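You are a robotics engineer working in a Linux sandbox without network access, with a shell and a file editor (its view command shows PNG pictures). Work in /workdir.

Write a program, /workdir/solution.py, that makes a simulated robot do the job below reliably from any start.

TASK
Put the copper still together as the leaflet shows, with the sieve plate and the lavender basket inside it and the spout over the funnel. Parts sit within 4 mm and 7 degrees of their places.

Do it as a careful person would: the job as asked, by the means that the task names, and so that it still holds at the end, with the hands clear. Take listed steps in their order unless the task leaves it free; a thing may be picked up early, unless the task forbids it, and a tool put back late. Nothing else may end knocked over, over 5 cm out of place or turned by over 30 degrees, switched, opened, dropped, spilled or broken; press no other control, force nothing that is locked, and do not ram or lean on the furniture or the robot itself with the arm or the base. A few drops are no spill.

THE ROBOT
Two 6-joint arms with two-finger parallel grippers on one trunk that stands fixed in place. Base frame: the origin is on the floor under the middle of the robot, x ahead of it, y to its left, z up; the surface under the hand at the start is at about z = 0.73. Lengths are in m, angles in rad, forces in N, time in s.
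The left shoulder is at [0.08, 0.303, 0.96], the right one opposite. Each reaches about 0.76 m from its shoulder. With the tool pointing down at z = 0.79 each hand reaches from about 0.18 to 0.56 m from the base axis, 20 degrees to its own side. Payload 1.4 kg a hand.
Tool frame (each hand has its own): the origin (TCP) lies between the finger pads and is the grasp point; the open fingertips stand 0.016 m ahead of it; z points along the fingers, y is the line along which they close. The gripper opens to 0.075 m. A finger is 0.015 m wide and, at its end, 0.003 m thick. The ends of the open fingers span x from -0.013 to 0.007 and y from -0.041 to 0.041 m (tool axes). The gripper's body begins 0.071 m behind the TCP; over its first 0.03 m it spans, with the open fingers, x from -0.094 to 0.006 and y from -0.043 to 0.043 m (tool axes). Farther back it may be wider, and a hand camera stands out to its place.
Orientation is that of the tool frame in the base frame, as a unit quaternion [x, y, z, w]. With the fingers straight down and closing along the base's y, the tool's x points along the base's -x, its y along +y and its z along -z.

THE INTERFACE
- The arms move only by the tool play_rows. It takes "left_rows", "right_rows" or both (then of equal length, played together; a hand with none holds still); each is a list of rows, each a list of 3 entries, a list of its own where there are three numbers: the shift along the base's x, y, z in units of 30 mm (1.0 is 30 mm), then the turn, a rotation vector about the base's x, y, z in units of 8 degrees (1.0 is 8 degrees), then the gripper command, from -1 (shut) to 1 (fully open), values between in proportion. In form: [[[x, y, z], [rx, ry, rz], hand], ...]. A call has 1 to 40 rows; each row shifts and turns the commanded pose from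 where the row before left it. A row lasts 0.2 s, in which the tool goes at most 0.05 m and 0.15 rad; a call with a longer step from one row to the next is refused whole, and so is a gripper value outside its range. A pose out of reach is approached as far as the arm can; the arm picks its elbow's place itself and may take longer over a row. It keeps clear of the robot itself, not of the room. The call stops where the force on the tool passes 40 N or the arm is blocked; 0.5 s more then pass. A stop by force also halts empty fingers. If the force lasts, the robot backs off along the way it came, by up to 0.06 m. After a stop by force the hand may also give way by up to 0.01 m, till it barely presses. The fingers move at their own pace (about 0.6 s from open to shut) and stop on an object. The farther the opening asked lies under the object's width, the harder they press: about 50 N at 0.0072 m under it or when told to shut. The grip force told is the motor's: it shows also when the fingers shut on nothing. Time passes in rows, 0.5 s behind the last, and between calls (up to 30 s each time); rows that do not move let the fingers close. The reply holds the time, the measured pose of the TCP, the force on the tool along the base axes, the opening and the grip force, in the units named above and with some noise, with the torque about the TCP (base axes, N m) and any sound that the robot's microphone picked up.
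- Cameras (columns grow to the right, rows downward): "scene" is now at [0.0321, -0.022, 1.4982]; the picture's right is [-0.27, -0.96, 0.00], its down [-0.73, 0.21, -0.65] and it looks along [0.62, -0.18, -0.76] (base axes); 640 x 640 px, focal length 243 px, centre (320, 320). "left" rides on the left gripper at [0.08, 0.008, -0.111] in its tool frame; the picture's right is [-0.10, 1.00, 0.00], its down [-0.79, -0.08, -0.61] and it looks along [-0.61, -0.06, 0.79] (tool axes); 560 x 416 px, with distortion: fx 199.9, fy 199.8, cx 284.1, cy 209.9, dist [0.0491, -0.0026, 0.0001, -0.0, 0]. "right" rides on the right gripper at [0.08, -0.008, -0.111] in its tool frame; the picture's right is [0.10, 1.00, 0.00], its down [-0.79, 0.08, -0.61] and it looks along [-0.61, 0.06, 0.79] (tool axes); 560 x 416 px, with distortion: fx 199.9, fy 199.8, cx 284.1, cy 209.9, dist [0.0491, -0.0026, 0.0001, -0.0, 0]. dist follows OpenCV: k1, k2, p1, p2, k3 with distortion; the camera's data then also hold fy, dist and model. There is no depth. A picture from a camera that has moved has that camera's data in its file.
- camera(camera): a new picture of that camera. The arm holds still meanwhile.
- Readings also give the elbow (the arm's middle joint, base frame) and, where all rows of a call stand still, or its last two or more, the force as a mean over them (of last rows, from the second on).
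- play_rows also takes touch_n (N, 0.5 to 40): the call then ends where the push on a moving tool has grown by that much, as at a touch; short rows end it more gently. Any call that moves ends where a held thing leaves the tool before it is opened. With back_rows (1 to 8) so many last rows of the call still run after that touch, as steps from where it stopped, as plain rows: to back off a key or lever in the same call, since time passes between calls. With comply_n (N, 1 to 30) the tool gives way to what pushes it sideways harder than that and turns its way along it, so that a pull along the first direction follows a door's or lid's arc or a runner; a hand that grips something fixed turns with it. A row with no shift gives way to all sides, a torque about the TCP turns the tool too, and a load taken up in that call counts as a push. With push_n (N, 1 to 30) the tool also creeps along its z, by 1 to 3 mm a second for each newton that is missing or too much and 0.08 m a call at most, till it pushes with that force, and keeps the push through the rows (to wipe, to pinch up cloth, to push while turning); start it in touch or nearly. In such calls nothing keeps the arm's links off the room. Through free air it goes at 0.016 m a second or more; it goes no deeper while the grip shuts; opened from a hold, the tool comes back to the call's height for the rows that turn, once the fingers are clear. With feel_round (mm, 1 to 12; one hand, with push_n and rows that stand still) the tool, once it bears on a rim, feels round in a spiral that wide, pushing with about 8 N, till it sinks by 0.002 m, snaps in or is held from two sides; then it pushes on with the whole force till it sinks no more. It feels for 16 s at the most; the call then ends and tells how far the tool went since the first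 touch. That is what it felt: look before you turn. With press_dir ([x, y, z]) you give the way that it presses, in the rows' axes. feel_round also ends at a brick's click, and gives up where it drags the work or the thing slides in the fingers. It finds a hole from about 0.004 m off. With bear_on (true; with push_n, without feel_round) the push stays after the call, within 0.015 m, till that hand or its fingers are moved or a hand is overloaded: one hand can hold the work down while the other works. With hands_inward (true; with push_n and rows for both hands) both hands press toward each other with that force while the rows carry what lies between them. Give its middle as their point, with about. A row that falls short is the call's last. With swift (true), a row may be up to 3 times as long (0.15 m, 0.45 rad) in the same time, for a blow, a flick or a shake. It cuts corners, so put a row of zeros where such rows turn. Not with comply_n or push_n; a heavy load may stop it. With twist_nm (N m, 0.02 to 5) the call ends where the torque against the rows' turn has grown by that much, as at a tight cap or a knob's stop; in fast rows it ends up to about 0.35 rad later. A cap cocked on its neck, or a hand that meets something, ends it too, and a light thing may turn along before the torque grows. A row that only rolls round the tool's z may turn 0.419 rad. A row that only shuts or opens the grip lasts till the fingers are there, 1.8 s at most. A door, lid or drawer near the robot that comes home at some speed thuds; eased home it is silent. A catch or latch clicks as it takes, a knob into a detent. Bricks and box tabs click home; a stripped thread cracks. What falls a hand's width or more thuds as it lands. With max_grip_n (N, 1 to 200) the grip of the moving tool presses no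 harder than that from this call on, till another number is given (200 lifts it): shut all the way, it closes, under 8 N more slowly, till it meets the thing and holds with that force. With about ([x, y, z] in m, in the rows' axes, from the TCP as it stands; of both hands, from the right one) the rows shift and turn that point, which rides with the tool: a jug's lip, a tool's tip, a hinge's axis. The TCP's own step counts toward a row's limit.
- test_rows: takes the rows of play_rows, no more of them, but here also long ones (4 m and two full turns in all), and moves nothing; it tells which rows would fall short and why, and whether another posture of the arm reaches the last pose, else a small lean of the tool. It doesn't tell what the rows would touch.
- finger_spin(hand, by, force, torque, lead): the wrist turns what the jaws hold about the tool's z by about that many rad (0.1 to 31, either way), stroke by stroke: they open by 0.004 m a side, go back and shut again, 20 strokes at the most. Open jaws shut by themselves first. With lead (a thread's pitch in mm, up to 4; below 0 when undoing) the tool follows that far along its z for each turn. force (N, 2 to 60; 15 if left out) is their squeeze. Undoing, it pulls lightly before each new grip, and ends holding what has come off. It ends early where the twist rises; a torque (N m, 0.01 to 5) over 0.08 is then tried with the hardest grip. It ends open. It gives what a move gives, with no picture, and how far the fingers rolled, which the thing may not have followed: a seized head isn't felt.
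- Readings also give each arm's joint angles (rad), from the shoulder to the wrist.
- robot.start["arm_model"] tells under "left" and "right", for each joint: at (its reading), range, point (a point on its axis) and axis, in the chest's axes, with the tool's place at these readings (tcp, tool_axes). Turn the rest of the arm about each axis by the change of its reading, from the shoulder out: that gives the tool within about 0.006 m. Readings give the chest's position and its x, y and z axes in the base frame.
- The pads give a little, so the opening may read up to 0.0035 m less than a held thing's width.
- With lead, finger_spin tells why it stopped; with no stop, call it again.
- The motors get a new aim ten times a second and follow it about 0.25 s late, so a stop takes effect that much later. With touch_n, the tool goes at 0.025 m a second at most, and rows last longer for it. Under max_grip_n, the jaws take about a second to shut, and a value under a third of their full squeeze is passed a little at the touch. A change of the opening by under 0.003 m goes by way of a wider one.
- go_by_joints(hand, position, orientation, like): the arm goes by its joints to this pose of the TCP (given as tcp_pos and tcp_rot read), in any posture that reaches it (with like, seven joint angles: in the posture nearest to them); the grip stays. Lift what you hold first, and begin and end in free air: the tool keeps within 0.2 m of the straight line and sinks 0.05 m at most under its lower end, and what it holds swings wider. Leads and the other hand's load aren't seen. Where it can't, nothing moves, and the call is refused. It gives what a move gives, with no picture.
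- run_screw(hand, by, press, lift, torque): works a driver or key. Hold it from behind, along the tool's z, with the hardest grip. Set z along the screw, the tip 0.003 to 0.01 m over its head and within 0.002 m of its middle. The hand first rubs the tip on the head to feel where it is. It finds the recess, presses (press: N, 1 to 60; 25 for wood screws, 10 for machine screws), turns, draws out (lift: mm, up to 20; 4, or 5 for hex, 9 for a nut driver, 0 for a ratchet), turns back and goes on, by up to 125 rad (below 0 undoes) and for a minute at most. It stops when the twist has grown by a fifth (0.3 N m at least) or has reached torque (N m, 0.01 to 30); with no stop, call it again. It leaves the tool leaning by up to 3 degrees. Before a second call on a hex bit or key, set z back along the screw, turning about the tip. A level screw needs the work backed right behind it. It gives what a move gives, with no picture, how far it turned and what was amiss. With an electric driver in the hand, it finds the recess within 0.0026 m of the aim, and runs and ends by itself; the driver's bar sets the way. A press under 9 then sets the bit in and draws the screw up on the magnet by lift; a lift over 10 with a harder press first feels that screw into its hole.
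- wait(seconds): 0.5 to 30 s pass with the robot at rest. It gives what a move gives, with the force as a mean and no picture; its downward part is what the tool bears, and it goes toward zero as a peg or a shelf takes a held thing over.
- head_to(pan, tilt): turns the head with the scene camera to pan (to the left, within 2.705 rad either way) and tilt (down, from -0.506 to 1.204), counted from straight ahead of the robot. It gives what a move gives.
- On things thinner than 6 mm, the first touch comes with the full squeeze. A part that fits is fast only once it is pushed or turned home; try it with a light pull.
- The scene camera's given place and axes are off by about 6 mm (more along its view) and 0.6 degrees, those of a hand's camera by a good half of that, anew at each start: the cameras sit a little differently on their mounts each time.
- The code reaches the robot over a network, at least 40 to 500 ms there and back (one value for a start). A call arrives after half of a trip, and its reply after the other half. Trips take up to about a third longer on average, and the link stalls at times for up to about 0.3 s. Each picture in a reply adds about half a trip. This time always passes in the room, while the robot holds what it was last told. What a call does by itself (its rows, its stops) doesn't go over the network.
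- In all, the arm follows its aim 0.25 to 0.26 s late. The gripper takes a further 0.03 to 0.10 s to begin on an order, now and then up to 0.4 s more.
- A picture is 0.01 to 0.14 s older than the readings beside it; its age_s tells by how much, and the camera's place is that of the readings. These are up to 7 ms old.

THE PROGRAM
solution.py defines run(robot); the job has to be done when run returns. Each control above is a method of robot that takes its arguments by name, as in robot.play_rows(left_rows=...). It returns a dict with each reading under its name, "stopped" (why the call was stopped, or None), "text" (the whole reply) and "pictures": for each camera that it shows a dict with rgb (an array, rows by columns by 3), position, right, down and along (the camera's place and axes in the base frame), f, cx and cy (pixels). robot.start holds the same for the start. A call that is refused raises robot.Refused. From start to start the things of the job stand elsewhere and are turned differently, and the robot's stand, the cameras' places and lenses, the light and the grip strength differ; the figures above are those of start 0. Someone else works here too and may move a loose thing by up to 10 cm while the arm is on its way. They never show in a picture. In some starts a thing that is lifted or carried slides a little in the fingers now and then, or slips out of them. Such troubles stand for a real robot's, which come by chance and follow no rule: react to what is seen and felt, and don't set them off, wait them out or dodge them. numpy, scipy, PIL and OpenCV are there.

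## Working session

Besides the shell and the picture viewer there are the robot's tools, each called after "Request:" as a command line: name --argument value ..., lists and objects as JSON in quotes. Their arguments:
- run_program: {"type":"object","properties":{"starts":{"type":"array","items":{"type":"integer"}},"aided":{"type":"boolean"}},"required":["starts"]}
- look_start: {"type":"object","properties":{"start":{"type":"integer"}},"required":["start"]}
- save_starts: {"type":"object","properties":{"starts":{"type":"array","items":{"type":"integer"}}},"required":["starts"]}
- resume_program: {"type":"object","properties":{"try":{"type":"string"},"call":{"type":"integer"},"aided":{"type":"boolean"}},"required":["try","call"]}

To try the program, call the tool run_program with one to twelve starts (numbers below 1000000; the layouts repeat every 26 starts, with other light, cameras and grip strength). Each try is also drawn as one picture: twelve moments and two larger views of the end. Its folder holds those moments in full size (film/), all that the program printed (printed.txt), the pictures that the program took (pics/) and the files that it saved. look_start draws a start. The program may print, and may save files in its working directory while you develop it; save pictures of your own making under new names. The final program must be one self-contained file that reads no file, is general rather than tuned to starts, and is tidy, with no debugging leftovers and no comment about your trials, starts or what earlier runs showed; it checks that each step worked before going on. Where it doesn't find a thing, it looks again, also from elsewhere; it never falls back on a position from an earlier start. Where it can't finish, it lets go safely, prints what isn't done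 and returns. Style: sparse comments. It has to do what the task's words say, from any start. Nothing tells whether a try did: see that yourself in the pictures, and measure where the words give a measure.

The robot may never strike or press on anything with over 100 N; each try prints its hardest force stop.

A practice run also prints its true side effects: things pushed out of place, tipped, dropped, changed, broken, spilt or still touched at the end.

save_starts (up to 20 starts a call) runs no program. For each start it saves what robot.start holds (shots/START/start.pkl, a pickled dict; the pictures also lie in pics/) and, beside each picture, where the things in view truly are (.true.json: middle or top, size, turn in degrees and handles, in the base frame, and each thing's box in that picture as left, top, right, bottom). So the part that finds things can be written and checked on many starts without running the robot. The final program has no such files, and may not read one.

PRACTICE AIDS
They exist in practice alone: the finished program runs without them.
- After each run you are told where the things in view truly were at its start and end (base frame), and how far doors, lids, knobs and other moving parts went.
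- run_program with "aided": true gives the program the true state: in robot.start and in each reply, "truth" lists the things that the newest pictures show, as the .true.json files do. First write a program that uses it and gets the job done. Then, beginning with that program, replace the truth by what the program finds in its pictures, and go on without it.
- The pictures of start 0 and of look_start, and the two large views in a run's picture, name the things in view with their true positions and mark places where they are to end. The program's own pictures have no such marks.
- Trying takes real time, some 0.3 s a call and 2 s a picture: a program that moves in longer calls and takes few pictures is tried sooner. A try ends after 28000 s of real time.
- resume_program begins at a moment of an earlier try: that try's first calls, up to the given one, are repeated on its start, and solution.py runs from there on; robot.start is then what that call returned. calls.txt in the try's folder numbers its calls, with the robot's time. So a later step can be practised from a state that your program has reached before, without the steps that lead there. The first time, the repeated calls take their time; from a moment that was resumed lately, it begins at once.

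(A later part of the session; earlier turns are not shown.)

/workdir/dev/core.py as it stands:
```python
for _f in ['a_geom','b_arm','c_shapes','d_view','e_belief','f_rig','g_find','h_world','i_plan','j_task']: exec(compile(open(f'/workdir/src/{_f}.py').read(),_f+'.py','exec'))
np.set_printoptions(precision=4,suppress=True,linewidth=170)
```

```bash
cd /workdir; cat src/i_plan.py
```

```text
# ---------------------------------------------------------------- obstacles and paths

CELL, RINGS = 2 * MM, (0, 1, 2, 3, 5, 8, 12, 18, 24, 28, 32, 36)
NOTHING, EFFORT = np.zeros((0, 3)), np.array([1, 1, 0.8, 0.5, 0.5, 0.3])
PARK = {hand: np.array([0.1 * side, -0.45, 2.05, 1.3, 0, 0]) for hand, side in HANDS.items()}


class Terrain:
    """A height map of points and slabs. What is clear of it is also clear all the way up."""

    def __init__(self, points, slabs=(), floor=TABLE):
        corners = np.vstack([points[:, :2]] + [outline for outline, _ in slabs])
        self.low = corners.min(0) - 0.08
        self.size = ((corners.max(0) + 0.08 - self.low) / CELL).astype(int)
        heights = np.full(self.size, floor, np.float32)
        np.maximum.at(heights.ravel(), self.cells(points), points[:, 2])
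        heights = cv2.morphologyEx(heights, cv2.MORPH_CLOSE, np.ones((3, 3)))
        for outline, top in slabs:
            inside = cv2.fillConvexPoly(np.zeros(self.size, np.uint8), ((outline - self.low) / CELL).astype(np.int32)[:, ::-1], 1)
            heights[(inside > 0) & (heights < top)] = top
        self.layers = np.empty((len(RINGS), heights.size), np.float32)
        for k in range(RINGS[-1] + 1):
            if k in RINGS:
                self.layers[RINGS.index(k)] = heights.ravel()
            heights = cv2.dilate(heights, cv2.getStructuringElement(cv2.MORPH_RECT if k % 2 else cv2.MORPH_CROSS, (3, 3)))

    def cells(self, points):
        x, y = (((points[..., k] - self.low[k]) / CELL).astype(np.int32).clip(0, self.size[k] - 1) for k in (0, 1))
        return x * self.size[1] + y

    def room(self, points, rings=len(RINGS)):
        """At least so far are these points from everything."""
        cells, z = self.cells(points), points[..., 2].astype(np.float32)
        room = np.minimum(z - self.layers[0, cells], RINGS[rings - 1] * CELL)
        for k in range(1, rings):
            room = np.minimum(room, np.maximum(z - self.layers[k, cells], RINGS[k - 1] * CELL))
        (_, _, under), (front, side, top) = PLATFORM.cloud.min(0), PLATFORM.cloud.max(0)
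        beyond = np.maximum(np.maximum(points[..., 0] - front, abs(points[..., 1]) - side), np.maximum(z - top, under - z))
        return np.minimum(room, beyond)

    def lift(self, points, ring):
        """How far these points must rise to be above all that lies within a ring's reach of them."""
        return max((self.layers[ring, self.cells(points)] - points[:, 2]).max(), 0)


@functools.cache
def probes(hand, *widths):
    """Points on a gripper that opens to these widths, with the room that each must keep."""
    cloud = FINGERS[1].cloud
    tip = np.vstack([FINGERS[1].pieces[0].corners, thinned(cloud[cloud[:, 2] > -0.012], 7 * MM)])
    shank = np.vstack([p.corners for p in FINGERS[1].pieces[1:]] + [thinned(cloud[cloud[:, 2] < -0.012], 0.016)])
    finger_points = np.vstack([tip + Y * w / 2 for w in widths] + [np.unique(shank, axis=0) + Y * max(widths) / 2])
    body = np.vstack([PALM.cloud[PALM.cloud[:, 2] > -0.15], CAMERAS[hand].cloud])
    points = np.vstack([finger_points, finger_points * (1, -1, 1), thinned(body, 0.024), PALM.pieces[0].corners,
                        CAMERAS[hand].pieces[0].corners])
    return points, np.interp(-points[:, 2], (-0.005, 0.03, 0.07), (1.5 * MM, 4 * MM, 8 * MM))


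def bulk(hand, q):
    """Centres of spheres that cover a gripper roughly."""
    return apply(forward(hand, q), np.array([[0, 0, -0.01], [0.05, 0, -0.11], [-0.01, 0, -0.08], [-0.07, 0, -0.08]]))


class Arm:
    """An arm where it is believed to be mounted, for planning in true joint angles."""

    def __init__(self, hand, stand):
        self.hand, self.stand = hand, stand

    def tool(self, q):
        return self.stand @ forward(self.hand, q)

    def joints(self, T):
        return inverse(self.hand, inv(self.stand) @ T)

    def link_room(self, terrain, q):
        """Room between the links and the terrain, the arm's own shoulder and the other arm, which is parked."""
        hand, idle = self.hand, other(self.hand)
        points, gripper, links = chain(hand, q)[0], bulk(hand, q), limbs(hand, q)
        own = segment_distance(gripper, points[..., :2, :] - [0.1 * Z, 0 * Z], points[..., 1:3, :]).min((-1, -2)) - 0.1
        parked = np.vstack([bulk(idle, PARK[idle]), limbs(idle, PARK[idle])[::2]])
        apart = norm(np.concatenate([gripper, links[..., -3:, :]], -2)[..., None, :] - parked, axis=-1).min((-1, -2))
        ahead = dot(points[..., 4, :] - root(hand), turns(2, q[..., 0])[..., 0]) - 0.08
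        return np.min([terrain.room(apply(self.stand, links)).min(-1) - LIMB_RADIUS, own, apart - 0.14, ahead], 0)

    def room(self, terrain, q, width, load=NOTHING):
        """Room round the whole arm. `load` holds points in the tool's frame."""
        points, keep = probes(self.hand, round(width, 3))
        points, keep = np.vstack([points, load]), np.r_[keep, np.full(len(load), 2 * MM)]
        return np.minimum((terrain.room(apply(self.tool(q), points), 8) - keep).min(-1), self.link_room(terrain, q))

    def hover(self, terrain, T, width, load=NOTHING):
        """The lowest pose straight above this one from which the arm can travel."""
        poses = shifted(T, np.outer(np.arange(0.02, 0.125, 0.005), Z))
        q, margin = self.joints(poses)
        room = np.minimum(self.room(terrain, q, width, load), 0.018)
        worse = (margin < 0.04) | ((room < 0) & (np.maximum.accumulate(room) > 0))
        return poses[np.where(np.cumsum(worse), -1, room).argmax()]

    def route(self, terrain, start, goal, width, load=NOTHING, wanted=0.014):
        """Joint positions that lead to the goal with room to spare, or None."""
        ends = np.array([start, goal])
        tools, at_ends = self.tool(ends), np.minimum(self.room(terrain, ends, width, load), wanted) - 2.5 * MM

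        def clear(a, b):
            q = np.linspace(a, b, int(abs(b - a).max() / 0.025) + 2)
            away = norm(self.tool(q)[:, None, :3, 3] - tools[:, :3, 3], axis=2)
            return (self.room(terrain, q, width, load) >= np.minimum(wanted, (at_ends + 0.15 * away).min(1))).all()

        if clear(start, goal):
            return [goal]
        rng = np.random.default_rng(0)
        shifts = np.vstack([np.outer([0.03, 0.06, 0.1, 0.15], Z), rng.normal(size=(100, 3)) * 0.05 + 0.04 * Z])
        between = rng.dirichlet((1, 1, 0.5), 500) @ [start, goal, PARK[self.hand]]
        between += rng.normal(size=(500, 6)) * (0.2, 0.3, 0.3, 0.3, 0.2, 0.3) - (0, 0.15, 0.1, 0, 0, 0)
        nodes = np.vstack([self.joints(shifted(tools[:, None], shifts))[0].reshape(-1, 6), between, PARK[self.hand]])
        nodes = nodes[(nodes > LOWEST + 0.1).all(1) & (nodes < HIGHEST - 0.1).all(1) & (nodes[:, 2] > 0.65)]
        nodes = np.vstack([ends, nodes[self.room(terrain, nodes, width, load) > wanted + 2 * MM]])
        lengths, checked = norm((nodes[:, None] - nodes) * EFFORT, axis=2) + 0.15, set()
        for _ in range(400):
            path, before = [0], dijkstra(lengths, indices=1, return_predecessors=True)[1]
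            if before[0] < 0:
                break
            while path[-1] != 1:
                path.append(before[path[-1]])
            legs = set(zip(path, path[1:]))
            blocked = [leg for leg in legs - checked if not clear(*nodes[list(leg)])]
            if not blocked:
                return nodes[path[1:]]
            checked |= legs
            for a, b in blocked:
                lengths[a, b] = lengths[b, a] = 0
        return None


# ---------------------------------------------------------------- grasps and relays

AROUND = 24
ROOMY, TIGHT = 0.018, 0.0105  # how much wider than a part the fingers come down
LET_GO = 2 / 3  # the share of that by which they open again
Carry = collections.namedtuple('Carry', 'cost hand grasp row spare target final')


class Grasps:
    """Tool poses in a part's frame, one row of them round the grip's axis for each place, depth and lean."""

    def __init__(self, name):
        part, rows = PARTS[name], []
        cloud, around = thinned(part.shape.cloud, 4 * MM), np.arange(AROUND) * 2 * np.pi / AROUND
        for a, b, width in part.grips:
            axis, length = frame(a, aligning(Z, unit(b - a))), norm(b - a)
            sites = [length / 2] if length < 0.012 else np.linspace(4 * MM, length - 4 * MM, int(length / 0.015) + 2)
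            for site, depth, lean in itertools.product(sites, (1 * MM, 5.5 * MM, 10 * MM), np.arange(-130, 131, 10) * DEG):
                poses = axis @ frame(site * Z, pointing(around, lean)) @ frame(-depth * Z)
                x, _, z = apply(inv(poses[0]), np.linspace(a, b, 30)).T
                contact = length * ((z < 0.0135) & (z > -0.015) & (x < 0.005) & (x > 0.867 * z - 0.0135)).mean()
                near = apply(inv(poses if part.ways == 1 else poses[:1]), cloud)
                near[..., 1] = abs(near[..., 1]) - width / 2
                pinched = np.min([p.distance(near).min(-1) for p in FINGERS[1].pieces[:2]], 0) < -1.2 * MM
                cost = (1 - min(contact / 0.014, 1)) * 2.5 + np.where(pinched, np.inf, np.zeros(AROUND))
                cost[(np.arange(AROUND) % 6 > 0) & (part.ways == 4)] = np.inf
                if contact > 3.5 * MM and np.isfinite(cost).any():
                    rows.append((poses, cost, width, np.array([a, b])))
        self.poses, self.cost, self.width, self.axis = map(np.array, zip(*rows))
        self.name, self.ways = name, part.ways or AROUND

    def room(self, terrain, hand, tools, rows, widths):
        room = np.zeros(len(tools))
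        for width in set(self.width[rows]):
            points, keep = probes(hand, *(min(width + w, OPEN) for w in widths))
            these = np.flatnonzero(self.width[rows] == width)
            for some in np.array_split(these, len(these) // 400 + 1):
                room[some] = (terrain.room(apply(tools[some], points), 6) - keep).min(1, initial=1)
        return room

    def own_cost(self, R, spare):
        """What each grasp costs wherever the part rests in this rotation, the fingers coming straight down."""
        cloud, tools = apply(frame(X, R), SHAPES[self.name].cloud), frame(X, R) @ self.poses
        lean = np.arccos(-tools[..., 2, 2].clip(-1, 1))
        cost = self.cost + (lean / (45 * DEG)) ** 2 + (tools[..., 2, 1] / 0.4) ** 2
        if R[2, 2] > 0.99:
            overhead = tools[..., 2, :3] @ unit(MOUNT['right'][:3, 3] * (1, 0, 1))
            cost += np.interp(overhead, np.cos([32 * DEG, 10 * DEG]), (0, 4))
        cost[(lean > 95 * DEG) | (abs(tools[..., 2, 1]) > 0.65)] = np.inf
        if not PARTS[self.name].ways and R[2, 2] > 0.9999:
            row = np.flatnonzero(np.isfinite(cost[:, 0]))
            which, picks = row, tools[row, 0]
        else:
            which = np.nonzero(np.isfinite(cost))
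            row, picks = which[0], tools[which]
        extra = tightness(self.room(Terrain(cloud, floor=-1), 'right', picks, row, [spare]) + 1.5 * MM)
        cost[which] += extra[:, None] if which is row else extra
        return cost

    def costs(self, arms, terrain, T, own, spare, rise):
        """The cost of every grasp for each arm with the part at T: (arms, rows, around)."""
        costs = np.full((len(arms), *own.shape), np.inf, np.float32)
        row, column = np.nonzero(np.isfinite(own))
        tools = T @ self.poses[row, column]
        for k, arm in enumerate(arms):
            q, margin = arm.joints(np.array([tools, shifted(tools, rise * Z)]))
            margin = margin.min(0)
            good = np.flatnonzero(margin > (0.07 if spare > TIGHT else 0.035))
            room = self.room(terrain, arm.hand, tools[good], row[good], [0, spare])
            if T[0, 3] < 0.3:
                room = np.minimum(room, self.room(terrain, arm.hand, shifted(tools[good], rise / 2 * Z), row[good], [spare]))
            room = np.minimum(room, arm.link_room(terrain, q[:, good]).min(0) / 2)
            costs[k, row[good], column[good]] = own[row[good], column[good]] + tightness(room) \
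                + 3 * np.exp(-margin[good] / 0.15) + 0.15 * dot(q[0, good, 4:], q[0, good, 4:])
        return costs

    def folded(self, costs):
        """The least cost among grasps that the part's symmetry makes alike."""
        return costs.reshape(2, -1, self.ways, AROUND // self.ways).min(2)


def tightness(room):
    return np.where(room > -1.2 * MM, 4 * np.exp(-np.maximum(room, -0.01) / (2.5 * MM)) + 8 * (room < 0), np.inf)


grasps_of = functools.lru_cache(3)(Grasps)


def standing(name, R, spot):
    """The pose of a part in this rotation with its middle over a spot and its lowest point on it."""
    shape = SHAPES[name]
    return frame(spot - np.r_[(R @ shape.centre)[:2], (np.vstack(shape.hulls) @ R[2]).min()], R)


def plan_transfer(name, T, goal, arms, terrain, stopovers, spare, whim=0):
    """The next carry that brings a part nearer to its goal, if need be by way of one or two stopovers."""
    grasps = grasps_of(name)
    own = functools.cache(lambda up, spare: grasps.own_cost(aligning(unit(np.array(up)), Z), spare))

    def costs(pose, spare, rise=0.03):
        return grasps.costs(arms, terrain, pose, own(tuple(pose[2, :3].round(2)), spare), spare, rise)

    def step(target, put, cost, final):
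        k, row, fold = np.unravel_index((first + grasps.folded(put)).argmin(), first.shape)
        a, b = (fold + c[k, row, fold::first.shape[2]].argmin() * first.shape[2] for c in (take, put))
        target = target @ flat(0, 0, 0, (b - a) * 2 * np.pi / AROUND)
        return Carry(cost, arms[k].hand, T @ grasps.poses[row, a], row, spare, target, final)

    take = costs(T, spare)
    take += whim * np.random.default_rng(whim).random(take.shape[:2])[..., None]
    first = grasps.folded(take)
    best, last, stops = (np.inf,), np.zeros_like(first), []
    if goal is not None:
        put = costs(goal, LET_GO * spare, terrain.lift(apply(goal, SHAPES[name].cloud), 3) + 0.02)
        last = grasps.folded(put)
        best = step(goal, put, (first + last).min(), True)
    for batch in stopovers if np.isfinite(first).any() and np.isfinite(last).any() and best[0] > 13 else ():
        for release, rest in batch:
            put = costs(release, spare)
            again = put if rest is release else costs(rest, spare)
            penalty = (6 if name in TOPPLY else 3) + 2 * (rest is not release)
            stops.append((release, put, grasps.folded(put).ravel() + penalty, grasps.folded(again).ravel()))
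        if stops:
            puts, takes = (np.array([stop[k] for stop in stops]) for k in (2, 3))
            onward = (takes + last.ravel()).min(1) if goal is not None else np.zeros(len(stops))
            onward = np.minimum(onward, (takes + (puts + onward[:, None]).min(0)).min(1))
            total = (first.ravel() + puts).min(1) + onward
            if total.min() < best[0]:
                best = step(*stops[total.argmin()][:2], total.min(), False)
        if best[0] < 24:
            break
    return best if np.isfinite(best[0]) else None


TOPPLY = ('funnel', 'thermometer', 'pillar')
SQUAT = ('burner', 'basket', 'sieve', 'flask', 'stove', 'bucket', 'coil')


def relay_attitudes(name, T):
    """Groups of ways to put a part down for a while: its rotation at release and at rest, and how many yaws to try."""
    if name == 'swan':
        return [[(R, R, 8) for R in turns(0, np.array([-88, 88]) * DEG)]]
    upright = np.eye(3)
    lying = [turns(1, tilt * DEG) for tilt in rest_tilts(name) if tilt < 170]
    if name == 'bucket':
        lying = [T[:3, :3]] * int(abs(tilt_of(T) - np.pi / 2) < 0.1)
    rocking = [(turns(1, 20 * DEG), upright, 6)] * (name in SQUAT and not PARTS[name].ways)
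    return [[(upright, upright, {0: 1, 4: 5, 1: 8}[PARTS[name].ways])], rocking + [(R, R, 8) for R in lying]]
```

```bash
cd /workdir; sed -n 1,270p src/j_task.py
```

```text
# ---------------------------------------------------------------- the job

DELICATE = ('flask', 'funnel', 'basket', 'thermometer')
STEADY = ('base', 'pillar')  # firm enough to be felt over with a part
HIGH = TABLE + 0.095  # above every loose part, wherever it may have got to
PATIENCE = 10


class Setback(Exception):
    """A step did not work out; the state of things must be looked at anew."""


def slide_spread(tool, down, turn, astray=0.3):
    """How a held thing may have moved between the pads, as a twist in the tool's frame."""
    cov, gravity = variances(np.array([astray, 0.2, astray]) * MM, np.array([0.5, turn, 0.5]) * DEG), tool[2, :3] * (1, 0, 1)
    cov[:3, :3] += np.outer(gravity, gravity) * (down * MM) ** 2
    return cov


class Builder:
    def __init__(self, robot):
        self.world = World()
        self.belief = self.world.belief
        self.rig = Rig(robot, self.belief)
        self.parked, self.doubted, self.tries = set(), set(), collections.Counter()
        self.origin, self.spare, self.clearness, self.checked, self.trace = None, ROOMY, 0.0, False, []

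    # Moving

    def held(self, hand):
        return next((name for name, holder in self.belief.holder.items() if holder == hand), None)

    def load(self, hand):
        name = self.held(hand)
        return apply(self.belief.pose[name], thinned(SHAPES[name].cloud, 7 * MM)) if name else NOTHING

    def span(self, hand):
        return self.rig.width(hand) if self.held(hand) else self.rig.opening[hand]

    def guard(self, hand, stopped):
        name = self.held(hand)
        if name and self.rig.width(hand) < 3 * MM:
            self.belief.drop(name)
            raise Setback(f'the {name} slipped out of the fingers')
        if stopped:
            raise Setback(f'the {hand} arm: {stopped}')

    def travel(self, hand, q, floor=TABLE):
        self.park(other(hand))
        belief, arm = self.belief, self.world.arm(hand)
        route = arm.route(self.world.terrain(floor=floor), belief.joints(hand), q, self.span(hand), self.load(hand))
        if route is None and floor > TABLE:
            return self.travel(hand, q)
        if route is None:
            raise Setback(f'no clear way for the {hand} arm')
        self.parked.discard(hand)
        self.guard(hand, self.rig.follow(hand, [belief.reading_for(hand, q) for q in route]))

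    def park(self, hand):
        if hand not in self.parked:
            self.travel(hand, PARK[hand], HIGH)
            self.parked.add(hand)

    def glide(self, hand, T, pace=0.012, **options):
        """A short straight move of the real tool to a pose."""
        start = self.rig.pose(hand)
        twist = difference(forward(hand, self.belief.reading_for(hand, self.world.arm(hand).joints(T)[0])), start)
        shares = np.linspace(0, 1, int(max(norm(twist[:3]) / pace, norm(twist[3:]) / 0.06) + 2.8))[1:]
        self.guard(hand, self.rig.play(hand, [nudged(start, twist * s * (2 - s)) for s in shares], **options))

    def hover(self, hand, T):
        return self.world.arm(hand).hover(self.world.terrain(), T, self.span(hand), self.load(hand))

    def rise(self, hand):
        self.glide(hand, self.hover(hand, self.belief.tool(hand)))

    def height(self, hand, T, point):
        return (apply(self.belief.tool(hand), point) - apply(T, point))[2]

    def steer(self, hand, T, point, sink, gain=0.6):
        """One step down that takes out a share of the error by which a point of the tool misses its place at T."""
        now = self.belief.tool(hand) @ frame(point)
        twist = difference(T @ frame(point), now) * gain * (1, 1, 0, 0.4, 0.4, 0.4) - sink * np.eye(6)[2]
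        self.glide(hand, nudged(now, twist) @ frame(-point))

    def approach(self, hand, T, point, low, high):
        """Sinks steadily to a height over T. With the joints' friction, a hand that turns back jumps sideways."""
        for _ in range(14):
            height = self.height(hand, T, point)
            if low < height < high:
                break
            step = 0.7 * (height - max(low, high - 3 * MM))
            self.steer(hand, T, point, np.clip(step, 1.5 * MM, max(4 * MM, step / 2)) if step > 0 else step - MM)

    def press(self, hand, T, point, mouth):
        """Sinks in short steps until the load bears on something. Returns its height over T and the force."""
        free, stalls, gap = self.rig.push(hand), 0, self.height(hand, T, point)
        for _ in range(30):
            push, down = self.rig.push(hand) - free, gap < 2 * MM
            if gap < -6 * MM or push > (1.3 if down else 3) or stalls > (1 if down else 2):
                break
            sink = 8 * MM if 0.012 < gap < mouth - 5 * MM and push < 1 and not stalls else 3.5 * MM
            self.steer(hand, T, point, sink, 0.6 if gap > mouth - 2 * MM else 0.15)
            gap, before = self.height(hand, T, point), gap
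            stalls = stalls + 1 if before - gap < 1.2 * MM else 0
            self.trace.append('%.1f/%.1f' % (gap * 1e3, self.rig.push(hand) - free))
            if before - gap > 2.5 * MM and self.rig.push(hand) - free < 0.8:
                free += 0.4 * (self.rig.push(hand) - free)
        return gap, self.rig.push(hand) - free

    def feel_in(self, hand):
        """Spirals the load over the rim that it bears on, until it sinks into the hole."""
        stopped = self.rig.play(hand, [], still=3, push_n=4, feel_round=3, press_dir=[0, 0, -1])
        self.note('felt: %s' % stopped, self.held(hand))
        self.guard(hand, None)

    # Looking

    def look(self, camera):
        view = self.rig.photo(camera)
        self.world.observe(view)
        for name, (support, edges) in view.seen.items():
            if name in ('base', *self.world.resting_parts()) and edges > 30 and support < 0.26 and not self.world.covered(name):
                self.doubted.add(name)
        return view

    def survey(self):
        world, belief, rig = self.world, self.belief, self.rig
        for hand in HANDS:
            rig.follow(hand, [PARK[hand]])
            self.parked.add(hand)
        rig.take(rig.robot.head_to(pan=-0.2, tilt=1.0))
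        views = [rig.photo('scene')]
        views[0].fixed = views[0].blockers = world.robot_layout(views[0])
        clues = [Clues(views[0])]
        for name in ('table', 'base', 'leaflet'):
            world.place_fixture(name, clues)
        world.find_boards(clues)
        world.find_cloth(clues)
        front, left = belief.pose['table'][:2, 3] + (-0.35, 0.53)
        columns = {'left': (left - 0.14, max(left - 0.4, 0)), 'right': (min(left - 0.66, -0.1), max(left - 0.92, -0.6))}
        for hand in HANDS:
            for y, order in zip(columns[hand], (1, -1)):
                for ahead, lean in ((0.1, 0), (0.17, 20), (0.27, 30))[::order]:
                    x = max(front + ahead, 0.25 + ahead / 4)
                    azimuth = np.arctan2(y - root(hand)[1], x - root(hand)[0]) / 2
                    q, margin = inverse(hand, frame((x, y, 0.92), pointing(azimuth, lean * DEG)))
                    if margin > 0.03:
                        rig.follow(hand, [q], 0.04)
                        views.append(rig.photo(hand))
            rig.follow(hand, [PARK[hand]], 0.04)
        views.append(rig.photo('scene'))
        world.review(views)
        world.review(views)
        clues = [Clues(view) for view in views]
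        world.find_boards(clues)
        world.review(views)
        world.find_cloth(clues)
        world.find_parts(list(PARTS), clues)
        world.review(views)
        for name in world.resting_parts():
            world.settle(name)

    def vantage(self, hand, point, near, earlier):
        """Joint angles for a clear picture of a point from well above the loose parts, unlike the earlier ones."""
        arm, terrain = self.world.arm(hand), self.world.terrain(floor=HIGH)
        azimuth, lean, back = np.mgrid[0:360:15, -20:61:20, 70:200:30].reshape(3, -1)
        tools = frame(point, pointing(azimuth * DEG, lean * DEG)) @ frame(np.outer(back * MM, -Z))
        q, margin = arm.joints(tools)
        sight = unit((tools @ MOUNT[hand])[:, :3, 3] - point)
        cost = norm((q - near) * EFFORT, axis=1) + back / 100 \
            + sum(4 * np.maximum(sight @ unit(view.pose[:3, 3] - point), 0) ** 4 for view in earlier)
        good = np.flatnonzero(margin > 0.1)
        good = good[arm.room(terrain, q[good], self.span(hand), self.load(hand)) > 0.012]
        others = [(SHAPES[name], inv(T)) for name, T in self.world.resting_parts().items()
                  if norm(apply(T, SHAPES[name].centre) - point) > 0.02]
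        for k in good[np.argsort(cost[good])[:40]]:
            spots, eye = point + 0.015 * sight[k] + 0.012 * spins(4)[:, 0], (tools[k] @ MOUNT[hand])[:3, 3]
            cost[k] += 5 * max((shape.hides(apply(T, eye), apply(T, spots)).mean() for shape, T in others), default=0)
        good = good[np.argsort(cost[good])[:40]] if len(good) else good
        return q[good[0]] if len(good) else None

    def view_of(self, point, earlier, hand=None, near=None):
        """One more picture of a point, by the given hand or the nearer one."""
        hand = hand or next(iter(HANDS.keys() - self.parked), 'left' if point[1] > 0 else 'right')
        for hand in (hand, other(hand)):
            q = self.vantage(hand, point, self.belief.joints(hand) if near is None else near, earlier)
            if q is not None:
                self.travel(hand, q, HIGH)
                return self.look(hand)
        for hand in HANDS:
            self.park(hand)
        return self.look('scene')

    def inspect(self, name, views=(), needed=2, hand=None, near=None):
        """Confirms from different sides where a resting thing is, or else counts it as lost."""
        world, belief, views = self.world, self.belief, list(views)
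        centre, point = (apply(belief.pose[name], SHAPES[name].centre * (1, 1, share)) for share in (1, 1.4))
        while len(views) < 3:
            views.append(self.view_of(point, views, hand, near))
            self.note('inspect', name, views[-1])
            support, edges = np.array([view.seen.get(name, (0, 0)) for view in views]).T
            if len(views) >= needed and edges.max() > 22 and support @ edges > (0.5 if len(views) < 3 else SURE) * edges.sum():
                break
            near = None
        else:
            world.misses.append((name, centre))
            belief.drop(name)
            self.note('LOST', name)
        self.doubted.discard(name)
        if name in world.resting_parts():
            world.settle(name, 1.1 if name in world.seated else min(0.6 + 0.1 * self.tries[name], 1.1))
            self.note('fault %.2f' % world.fault(name) if world.ready_for(name) else 'fault -', name)

    def find(self, names, views, least):
        clues = [Clues(view) for view in views]
        if 'base' in names:
            self.world.place_fixture('base', clues)
            if 'base' in self.belief.pose:
                self.world.follow_base()
        self.world.find_parts([name for name in names if name in PARTS], clues, least)
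        self.note('found %s' % {n: self.world.log.get(n) for n in names if n in self.belief.pose}, names[0])
        return [name for name in names if name not in self.belief.pose]

    def search(self, names):
        """Looks for lost things: where they were last, then all over the table, each time from other places."""
        world, belief = self.world, self.belief
        rng, views = np.random.default_rng(max(self.tries[name] for name in names)), []
        for name in [name for name in names if name in belief.last_seen][:2]:
            centre, around = apply(belief.last_seen[name], SHAPES[name].centre), []
            points = [np.r_[centre[:2] + rng.normal(size=2) * 0.01, TABLE + 0.03]] * 3
            if name in PARTS and world.ready_for(name) and norm((world.seat(name)[:3, 3] - centre)[:2]) < 0.03:
                points = [apply(world.seat(name), SHAPES[name].centre)] * 2 + points[:2]
            for point in points:
                around.append(self.view_of(point, around))
                self.note('search', name, around[-1])
            views += around
        names = self.find(names, views, 0.45) if views else names
        if not names:
            return
        for ahead, aside in itertools.product((-0.2, 0), (0.36, 0.12, -0.12, -0.36)):
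            point = np.r_[belief.pose['table'][:2, 3] + (ahead, aside * (1 if ahead else -1)) + rng.normal(size=2) * 0.03, TABLE + 0.04]
            point[0] = np.clip(point[0], 0.28, 0.62)
            views.append(self.view_of(point, views[-1:], 'left' if point[1] > 0 else 'right'))
        for hand in HANDS:
            self.park(hand)
        views.append(self.look('scene'))
        names = self.find(names, views, 0)
        if names:
            raise Setback('not found: ' + ', '.join(names))

    # Handling

    def slide(self, name, *spread):
        A = lever(-self.belief.pose[name][:3, 3])
        self.belief.loosen(name, A @ slide_spread(self.belief.tool(self.belief.holder[name]), *spread) @ A.T)

    def look_at_load(self, name, *spread):
        """Fits the held part anew, and searches for it between the pads if its edges are not where they were."""
        belief, hand, shape = self.belief, self.belief.holder[name], SHAPES[name]
        self.slide(name, *spread)
        view = self.look(hand)
        support, edges = view.seen.get(name, (0, 0))
        if edges > 30 and support < max(self.clearness - 0.1, 0.5):
            view.blockers = [entry for entry in view.blockers if entry[0] != name]
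            tool, options = belief.tool(hand), []
            for down, turn in itertools.product((0, 4, 8, 13, 19), (0, -7, 7, -15, 15, -25, 25, -38, 38)):
                T = tool @ frame(-down * MM * unit(tool[2, :3] * (1, 0, 1)), turns(1, turn * DEG)) @ belief.pose[name]
```

```bash
cd /workdir; sed -n 271,512p src/j_task.py; cat dev/spy.py
```

```text
                A = lever(tool[:3, 3] - apply(T, shape.centre)) @ both(tool)
                options.append(fit(shape, T, A @ slide_spread(tool, 3, 5, 0.7) @ A.T, [view]))
            T, better, _ = max(options, key=lambda option: option[1] - 0.15 * norm(difference(option[0], belief.world(name))))
            self.note('slide? %.2f -> %.2f %s' % (support, better, np.round(difference(T, belief.world(name)) * ([1e3] * 3 + [1 / DEG] * 3), 1)), name)
            if better > max(support + 0.04, 0.42) + 0.15 * norm(difference(T, belief.world(name))):
                belief.pose[name] = inv(tool) @ T
                self.slide(name, 2, 3, 1)
                view = self.look(hand)
                support = view.seen.get(name, (0, 0))[0]
        self.clearness = support
        return view

    def pick(self, name, hand, grasp, row):
        belief, rig, grasps = self.belief, self.rig, grasps_of(name)
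        width = grasps.width[row]
        self.travel(hand, self.world.arm(hand).joints(self.hover(hand, belief.pose[name] @ grasp))[0])
        for height in (6 * MM, 0):
            view = self.look(hand)
            self.note('hover' if height else 'at grasp', name, view, difference(belief.tool(hand), belief.pose[name] @ grasp))
            support, edges = view.seen.get(name, (0, 0))
            if edges > 30 and support < 0.36:
                self.doubted.add(name)
                raise Setback(f'the {name} is not where it was')
            if height:
                self.glide(hand, shifted(belief.pose[name] @ grasp, 0.016 * Z))
            self.approach(hand, belief.pose[name] @ grasp, 0 * Z, -1.5 * MM, height + 1.3 * MM)
        self.doubted.discard(name)
        self.origin, self.clearness = belief.pose[name], support
        rig.set_opening(hand, 0, still=6, max_grip_n=16 if name in DELICATE else 28)
        self.note('shut %.1f of %.1f' % (rig.width(hand) * 1e3, width * 1e3), name, None, difference(belief.tool(hand), belief.pose[name] @ grasp))
        if abs(rig.width(hand) - width + MM) > 3.5 * MM:
            rig.set_opening(hand, min(width + self.spare, OPEN), still=4)
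            self.doubted.add(name)
            raise Setback(f'the {name} was not properly in the fingers')
        belief.hand_over(name, hand)
        self.world.seated.discard(name)
        self.slide(name, 0.3, 1, 0.4)
        ends = list(grasps.axis[row])
        for point in ends + [ends[0] + 0.03 * np.rint(cross(Z, grasp[:3, 1]))] * (PARTS[name].ways == 4):
            belief.centre_in_grip(name, point)
        self.rise(hand)
        self.note('lifted', name, self.look_at_load(name, 1.2, 1.2))

    def best_release(self, name, targets):
        """The one of these poses, or of their likes by symmetry, at which the held part is best let go of."""
        belief, hand = self.belief, self.belief.holder[name]
        arm, terrain = self.world.arm(hand), self.world.terrain()
        poses = (np.array(targets)[:, None] @ frame(R=spins(PARTS[name].ways or 48))).reshape(-1, 4, 4)
        tools = poses @ inv(belief.pose[name])
        rise = terrain.lift(apply(poses[0], SHAPES[name].cloud), 3) + 0.02
        q, margin = arm.joints(shifted(tools[None], np.array([1.5 * MM * Z, rise * Z])[:, None]))
        margin = margin.min(0)
        cost = 3 * np.exp(-margin.clip(0) / 0.15) + 0.15 * dot(q[0, :, 4:], q[0, :, 4:]) - 2 * -tools[:, 2, 2] + 6 * tools[:, 2, 1] ** 2
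        good = np.flatnonzero((margin > 0.02) & (tools[:, 2, 2] < 0.2))
        good = good[np.argsort(cost[good])[:400]]
        cost = cost[good] + tightness(arm.room(terrain, q[0, good], min(self.span(hand) + LET_GO * self.spare, OPEN)) + 1.5 * MM)
        return poses[good[cost.argmin()]] if np.isfinite(cost).any() else None

    def put(self, name, target, final):
        """Lowers the held part into its seat, its holder or on to a free spot, and lets go once it is down."""
        world, belief, hand = self.world, self.belief, self.belief.holder[name]
        parent = PARTS[name].parent if final else 'cooler board' if name == 'swan' and tilt_of(target) < 0.2 else None
        planned, mouth = target @ inv(belief.pose[name]), world.terrain().lift(apply(target, SHAPES[name].cloud), 2)
        foot = 0.028 * Z * (name == 'swan') if parent else SHAPES[name].centre
        on_parent = inv(belief.pose[parent]) @ target if parent else None

        def place():
            pose = world.goal(name) if final else belief.pose[parent] @ on_parent if parent else target
            return spun(name, pose, planned @ belief.pose[name])

        def aim(beyond=0.0):
            """The tool's pose with the part down, shifted the way that the camera judges worst, and the part's foot."""
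            tool, point = place() @ inv(belief.pose[name]), apply(belief.pose[name], foot)
            return shifted(tool, beyond * unit(tool[:3, :3] @ (point - MOUNT[hand][:3, 3]) * (1, 1, 0))), point

        def look(tag, *spread):
            view = self.look_at_load(name, *spread)
            self.note(tag, name, view, difference(belief.tool(hand) @ frame(aim()[1]), aim()[0] @ frame(aim()[1])))
            if final and self.doubted & set(bearers(name)):
                raise Setback(f'the seat of the {name} has moved')

        self.travel(hand, world.arm(hand).joints(self.hover(hand, aim()[0]))[0])
        look('over', 1.2, 0.8)
        if norm(difference(aim()[0], planned) * (1, 1, 1, 0.06, 0.06, 0.06)) > 0.012:
            raise Setback(f'the {name} has slid in the fingers')
        for beyond in np.array([0, 0, 1.3, -1.3, 2.6, -2.6]) * MM:
            self.glide(hand, shifted(aim()[0], (mouth + 0.02) * Z))
            self.approach(hand, *aim(), mouth + 0.014, mouth + 0.03)
            for height in (0.011, 4 * MM) if parent else (5 * MM,):
                look('near', 0.2, 0.3, 0.1)
                self.approach(hand, *aim(beyond), -1, mouth + height)
            self.note('aligned', name, None, difference(belief.tool(hand) @ frame(aim()[1]), aim()[0] @ frame(aim()[1])))
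            self.trace = []
            gap, push = self.press(hand, *aim(beyond), mouth)
            self.note('pressed gap %.1f of %.1f %s' % (gap * 1e3, mouth * 1e3, ' '.join(self.trace)), name)
            if not parent:
                break
            for bearer in bearers(name) if final else [parent]:
                belief.loosen(bearer, resting(0.6, 1, 0.2, 0.6) if bearer in PARTS else resting(0.5, 0.3))
            self.slide(name, 0.8, 0.8, 0.3 if gap < 3 * MM else 1)
            if gap > 3 * MM and abs(gap - mouth) < 4.5 * MM:
                belief.expect(name, shifted(belief.world(name), (mouth - gap) * Z), resting(99, 99, 1, 99), parent)
            if gap > 3 * MM and parent in STEADY:
                self.feel_in(hand)
                self.slide(name, 0.8, 2, 0.5)
                gap, push = self.height(hand, *aim()), 0
                self.note('then gap %.1f of %.1f' % (gap * 1e3, mouth * 1e3), name)
            if -4.5 * MM < gap < 3.3 * MM:
                belief.expect(name, place(), resting(1.5, 99, 1, 99), parent)
            if gap < 5 * MM:
                look('down', 0, 0, 0)
            off = difference(belief.world(name), place())
            if -4.5 * MM < gap < 3.3 * MM and abs(off[2]) < 3.3 * MM and norm(off[:2]) < 5 * MM and norm(off[3:]) < 10 * DEG:
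                break
        else:
            self.rise(hand)
            return False
        self.guard(hand, self.rig.play(hand, [shifted(self.rig.pose(hand), np.clip(push - 0.3, 0, 4) * MM * Z)]))
        self.let_go(name, place(), parent)
        return True

    def let_go(self, name, place, parent):
        belief, hand, shape = self.belief, self.belief.holder[name], SHAPES[name]
        belief.hand_over(name, None)
        T = belief.pose[name]
        if not parent and tilt_of(T) < 30 * DEG:
            belief.put(name, straightened(shape, T), resting(3, 3, 3, 1))
            belief.pose[name][2, 3] = apply(T, shape.cloud)[:, 2].min()
        belief.loosen(name, loose(2, 5))
        if parent:
            belief.expect(name, place, resting(1, 99, 0.5, 5) if name in WOBBLY else resting(1.5, 99, 0.7, 2.5), parent)
        self.rig.set_opening(hand, min(self.rig.width(hand) + LET_GO * self.spare + MM, OPEN), still=5)
        self.rise(hand)
        view = self.rig.photo(hand)
        if name in WOBBLY:
            self.world.find_lean(name, view)
        self.world.observe(view)
        self.note('left', name, view)
        self.inspect(name, [view], 3 if name in WOBBLY else 2, hand)

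    def put_aside(self, name, planned=()):
        world, origin = self.world, self.origin
        terrain, present = world.terrain(), self.belief.world(name)[:3, :3]
        from_holder = name in SLOTS and tilt_of(origin) < 0.2
        back = [origin] * int(origin[2, 3] < TABLE + 0.04 and not from_holder and not world.collides(name, origin))
        as_it_is = [standing(name, R @ present, spot) for spot in world.free_spots(name, terrain) for R in spins(12)]
        stopovers = ([way[0] for way in batch] for batch in world.stopovers(name, origin, terrain))
        for targets in itertools.chain([planned, back], stopovers, [as_it_is]):
            target = self.best_release(name, targets) if targets else None
            if target is not None and self.put(name, target, False):
                return
        raise Setback(f'nowhere to put the {name}')

    def carry(self, name, shunned=None):
        """Brings a part to its seat or a step nearer to it, or else away from a point that it is to shun."""
        world, belief, wanted, planned = self.world, self.belief, shunned is None, []
        self.tries[name] += 1
        if name not in belief.holder:
            before = belief.pose[name]
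            plan = world.plan(name, wanted, shunned, max(self.tries[name] - 4, 0))
            if plan is None:
                crowder = world.crowder(name) if wanted and self.tries[name] > 1 else None
                if crowder:
                    return self.carry(crowder, before[:3, 3])
                self.doubted.add(name)
                raise Setback(f'no way to take the {name}')
            hand, grasp, self.spare = plan.hand, inv(before) @ plan.grasp, plan.spare
            self.note('plan %s c%.1f%s lean %.0f %.0f %s' % (hand, plan.cost, 'T' * (plan.spare < ROOMY), 180 - tilt_of(plan.grasp) / DEG, 180 - tilt_of(plan.target @ grasp) / DEG, plan.final or 'relay t%.0f' % (tilt_of(plan.target) / DEG)), name)
            self.rig.opening[hand] = min(grasps_of(name).width[plan.row] + plan.spare, OPEN)
            upright = tilt_of(before) < 3 * DEG
            belief.loosen(name, resting(1.5, 3) if upright else loose(2, 4))
            self.inspect(name, needed=1 if upright else 2, hand=hand, near=world.arm(hand).joints(self.hover(hand, plan.grasp))[0])
            if name not in belief.pose or world.in_place(name) and wanted:
                return None
            belief.pose[name] = spun(name, belief.pose[name], before)
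            if norm(difference(belief.pose[name] @ grasp, plan.grasp) * (1, 1, 1, 0.05, 0.05, 0.05)) > 0.008:
                return None
            self.pick(name, hand, grasp, plan.row)
            planned = [] if plan.final else [plan.target]
        target = self.best_release(name, [world.goal(name)]) if wanted and not planned else None
        if target is None or not self.put(name, target, True):
            self.put_aside(name, planned)
        return None

    def recover(self):
        for hand in HANDS.keys() - self.parked:
            arm = self.world.arm(hand)
            if not self.held(hand) and self.rig.opening[hand] == 0:
                self.rig.set_opening(hand, 0.03)
            if arm.room(self.world.terrain(), self.belief.joints(hand), self.span(hand), self.load(hand)) < 0.01:
                self.rise(hand)

    def note(self, *args):
        pass

    def advance(self):
        """Does the next thing that is due."""
        world, belief = self.world, self.belief
        self.doubted &= belief.pose.keys() - belief.holder.keys()
        lost = [name for name in ('base', *PARTS) if name not in belief.pose]
        if self.doubted and 'base' not in lost:
            name = min(self.doubted, key=['base', *PARTS].index)
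            self.tries['doubt ' + name] += 1
            belief.loosen(name, resting(2, 1) if name == 'base' else loose(1.5, 3))
            self.inspect(name)
        elif lost:
            self.tries.update(lost)
            self.search(lost)
        elif not self.left_to_do():
            self.look_over()
        else:
            due, self.checked = self.left_to_do()[0], False
            name = next(iter(belief.holder), None) or world.blocker(due) or due
            self.carry(name, None if name == due and not world.blocker(due) else belief.world(due)[:3, 3])

    def look_over(self):
        views = []
        for name in ('boiler', 'bucket', 'swan'):
            views.append(self.view_of(apply(self.belief.pose[name], SHAPES[name].centre), views[-1:]))
            self.note('final', name, views[-1])
        self.doubted.update(WOBBLY)
        self.checked = True

    def left_to_do(self):
        return [name for name in PARTS if not self.world.in_place(name)]

    def build(self):
        self.survey()
        self.recovering = False
        while (self.left_to_do() or self.doubted or not self.checked) and max(self.tries.values(), default=0) < PATIENCE:
            try:
                if self.recovering:
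                    self.recovering = False
                    self.tries['recover'] += 0.3
                    self.recover()
                self.advance()
            except Setback as setback:
                self.note('SETBACK %s' % setback, 'base')
                self.recovering = True
        for hand in HANDS:
            self.park(hand)
        print('not done:', self.left_to_do(), dict(self.tries))
from core import *
import pickle,time,traceback,resource
from shapes0 import NAMES,truth_pose
from show import draw
class Spy:
    def __init__(s,r): s.r=r;s.start=r.start;s.truth={};pickle.dump(r.start,open('start.pkl','wb'));s.fresh={};s.log=open('log.pkl','wb');s.absorb(r.start);s.n=0
    def absorb(s,r):
        if r.get('truth'):
            s.fresh={NAMES.get(t['name'],t['name']):t for t in r['truth']};s.truth.update(s.fresh)
    def __getattr__(s,n):
        def f(**k):
            r=getattr(s.r,n)(**k);s.n+=1
            if n=='camera': s.absorb(r);s.last=r
            pickle.dump((n,k,{a:b for a,b in r.items() if a not in('pictures','truth')}),s.log);s.log.flush()
            return r
        return f
class Dev(Builder):
    def __init__(s,robot):
        s.spy=Spy(robot);s.out=open('notes.txt','w');s.rec=open('rec.pkl','wb');s.t0=time.time();super().__init__(s.spy)
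    def say(s,*a): print(*a,file=s.out,flush=True)
    def note(s,tag,name,view=None,err=None):
        B=s.belief;h=B.holder.get(name) or (view.name if view is not None and view.name in HANDS else None)
        o='%3d %-8s %-9s'%(s.spy.n,name,tag)
        if err is not None: o+=' e%s'%' '.join('%.1f'%x for x in err[:3]*1e3)+' r%.1f'%(norm(err[3:])/DEG)
        if h: o+=' F%s w%.0f'%(' '.join('%.0f'%x for x in s.rig.reading[h+'_contact_force']),s.rig.width(h)*1e3)
        if view is not None:
            par=PARTS[name].parent if name in PARTS else 'base';F=s.spy.fresh
            o+=' | '+' '.join('%s %.2f/%d'%(n[:4],*view.seen[n]) for n in (name,par) if n in view.seen)
            low=['%s %.2f/%d'%(n,*v) for n,v in view.seen.items() if v[0]<.33 and v[1]>30 and n in PARTS and n!=name]
            if name in F and name in B.pose:
                mid=lambda n:np.array([{'bucket':.0185,'swan':-.0005}.get(n,0),0,F[n]['size'][2]/2])
                ref=par if par in F and par in B.pose and norm(np.array(F[name]['centre'])-F[par]['centre'])<.15 else None
                if ref:
                    tru=np.array(F[name]['centre'])-F[par]['centre'];bel=apply(B.world(name),mid(name))-apply(B.world(par),mid(par))
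                    o+=' | true %s t%d b-t %s t%.1f'%(' '.join('%.0f'%x for x in tru*1e3),F[name]['tilt'],' '.join('%.1f'%x for x in (bel-tru)*1e3),tilt_of(B.world(name))/DEG)
                else: o+=' | abs t%d b-t %s t%.1f'%(F[name]['tilt'],' '.join('%.1f'%x for x in (apply(B.world(name),mid(name))-F[name]['centre'])*1e3),tilt_of(B.world(name))/DEG)
            if low: o+=' LOW '+', '.join(low)
            cv2.imwrite('v%03d_%s_%s.jpg'%(s.spy.n,name,tag.split()[0]),draw(view,2)[::-1,::-1] if view.name in HANDS else draw(view,2))
            pickle.dump(dict(n=s.spy.n,tag=tag,name=name,pic={k:v for k,v in s.spy.last['pictures'][view.name].items() if k!='rgb'},cam=view.name,pose=view.pose,width=view.width,q=view.q,white=view.white,things={n:B.world(n) for n in B.pose},holder=dict(B.holder),tools={h:B.tool(h) for h in HANDS},truth=dict(s.spy.fresh),seen=view.seen),s.rec);s.rec.flush()
        s.say(o)
    def finish(s):
        F=s.spy.truth;G=truth_pose(F['base']);o=''
        for n in PARTS:
            if n not in F: continue
            c=apply(G,drawn(n)+np.array([{'bucket':.0185,'swan':-.0005}.get(n,0),0,F[n]['size'][2]/2]));e=(F[n]['centre']-c)*1e3
            y=wrap(F[n]['yaw']-F['base']['yaw'],360/PARTS[n].ways) if PARTS[n].ways else 0
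            o+=' %s%.1f'%(n[:2],norm(e))+('t%d'%F[n]['tilt'] if F[n]['tilt']>1 else '')+('y%d'%y if abs(y)>1 else '')+('z%.0f'%e[2] if abs(e[2])>1.6 else '')
        s.say('999 FINAL'+o)
        print('calls',s.spy.n,'real %.0f cpu %.0f mem %d'%(time.time()-s.t0,time.process_time(),resource.getrusage(0).ru_maxrss/1e3))
def go(robot,cls=Dev):
    d=cls(robot)
    try: d.build()
    except Exception: print(traceback.format_exc()[-700:])
    d.finish()
```

```bash
cd /workdir; cat dev/core.py; cat dev/dg.py; cat dev/ed.py; cd dev; python -c "
import spy; print('ok')"; python -m pyflakes --version; ls /workdir/runs | tail -5
```

```text
for _f in ['a_geom','b_arm','c_shapes','d_view','e_belief','f_rig','g_find','h_world','i_plan','j_task']: exec(compile(open(f'/workdir/src/{_f}.py').read(),_f+'.py','exec'))
np.set_printoptions(precision=4,suppress=True,linewidth=170)
import sys,re,glob
for d in sorted(glob.glob('/workdir/runs/%s'%sys.argv[1]),key=lambda d:int(d.split('start')[1])):
    L=open(d+'/notes.txt').read().split('\n');out=[];mis=[]
    for l in L:
        m=re.search(r'fault ([\d.]+)',l);g=re.search(r'gap (-?[\d.]+)',l);s=re.search(r'slide\? ([\d.]+) -> ([\d.]+)',l)
        if m and float(m[1])<3: mis.append(l.split()[1][:3]+m[1].lstrip('0'))
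        if 'SETBACK' in l or 'found' in l or 'relay' in l or 'FINAL' in l or (g and not -3<float(g[1])<3.3) or (s and float(s[2])>float(s[1])+.02):
            if g: l=l[:l.index(' of ')].replace('pressed ','')+'/'+l.split(' of ')[1].split()[0]
            out.append(re.sub(r' +',' ',re.sub(r'np.float64\(([\d.]{4})\d*\)',r'\1',re.sub(r' F-?\d.*','',l.replace('base     SETBACK','!')))).strip()[:210 if 'FINAL' in l else 100])
    n=int(sys.argv[2]) if sys.argv[2:] else 25
    print('==',d.split('/')[-1],' '.join(mis));print('  '+' ; '.join(out[:n]+[o for o in out[n:] if 'FINAL' in o]))
def sub(f,a,b,cnt=1):
    f='/workdir/src/'+f;s=open(f).read();assert s.count(a)>=1,(f,a[:60]);open(f,'w').write(s.replace(a,b) if cnt==0 else s.replace(a,b,cnt))
def between(f,a,b,new):
    f='/workdir/src/'+f;s=open(f).read();i=s.index(a);j=s.index(b,i) if b else len(s);open(f,'w').write(s[:i]+new+s[j:])
J,W,P,V,B,F,R='j_task.py','h_world.py','i_plan.py','d_view.py','e_belief.py','g_find.py','f_rig.py'
ok
019_start3
019_start8
019_start9
020_start8
021_start0
python3.13: No module named pyflakes
```

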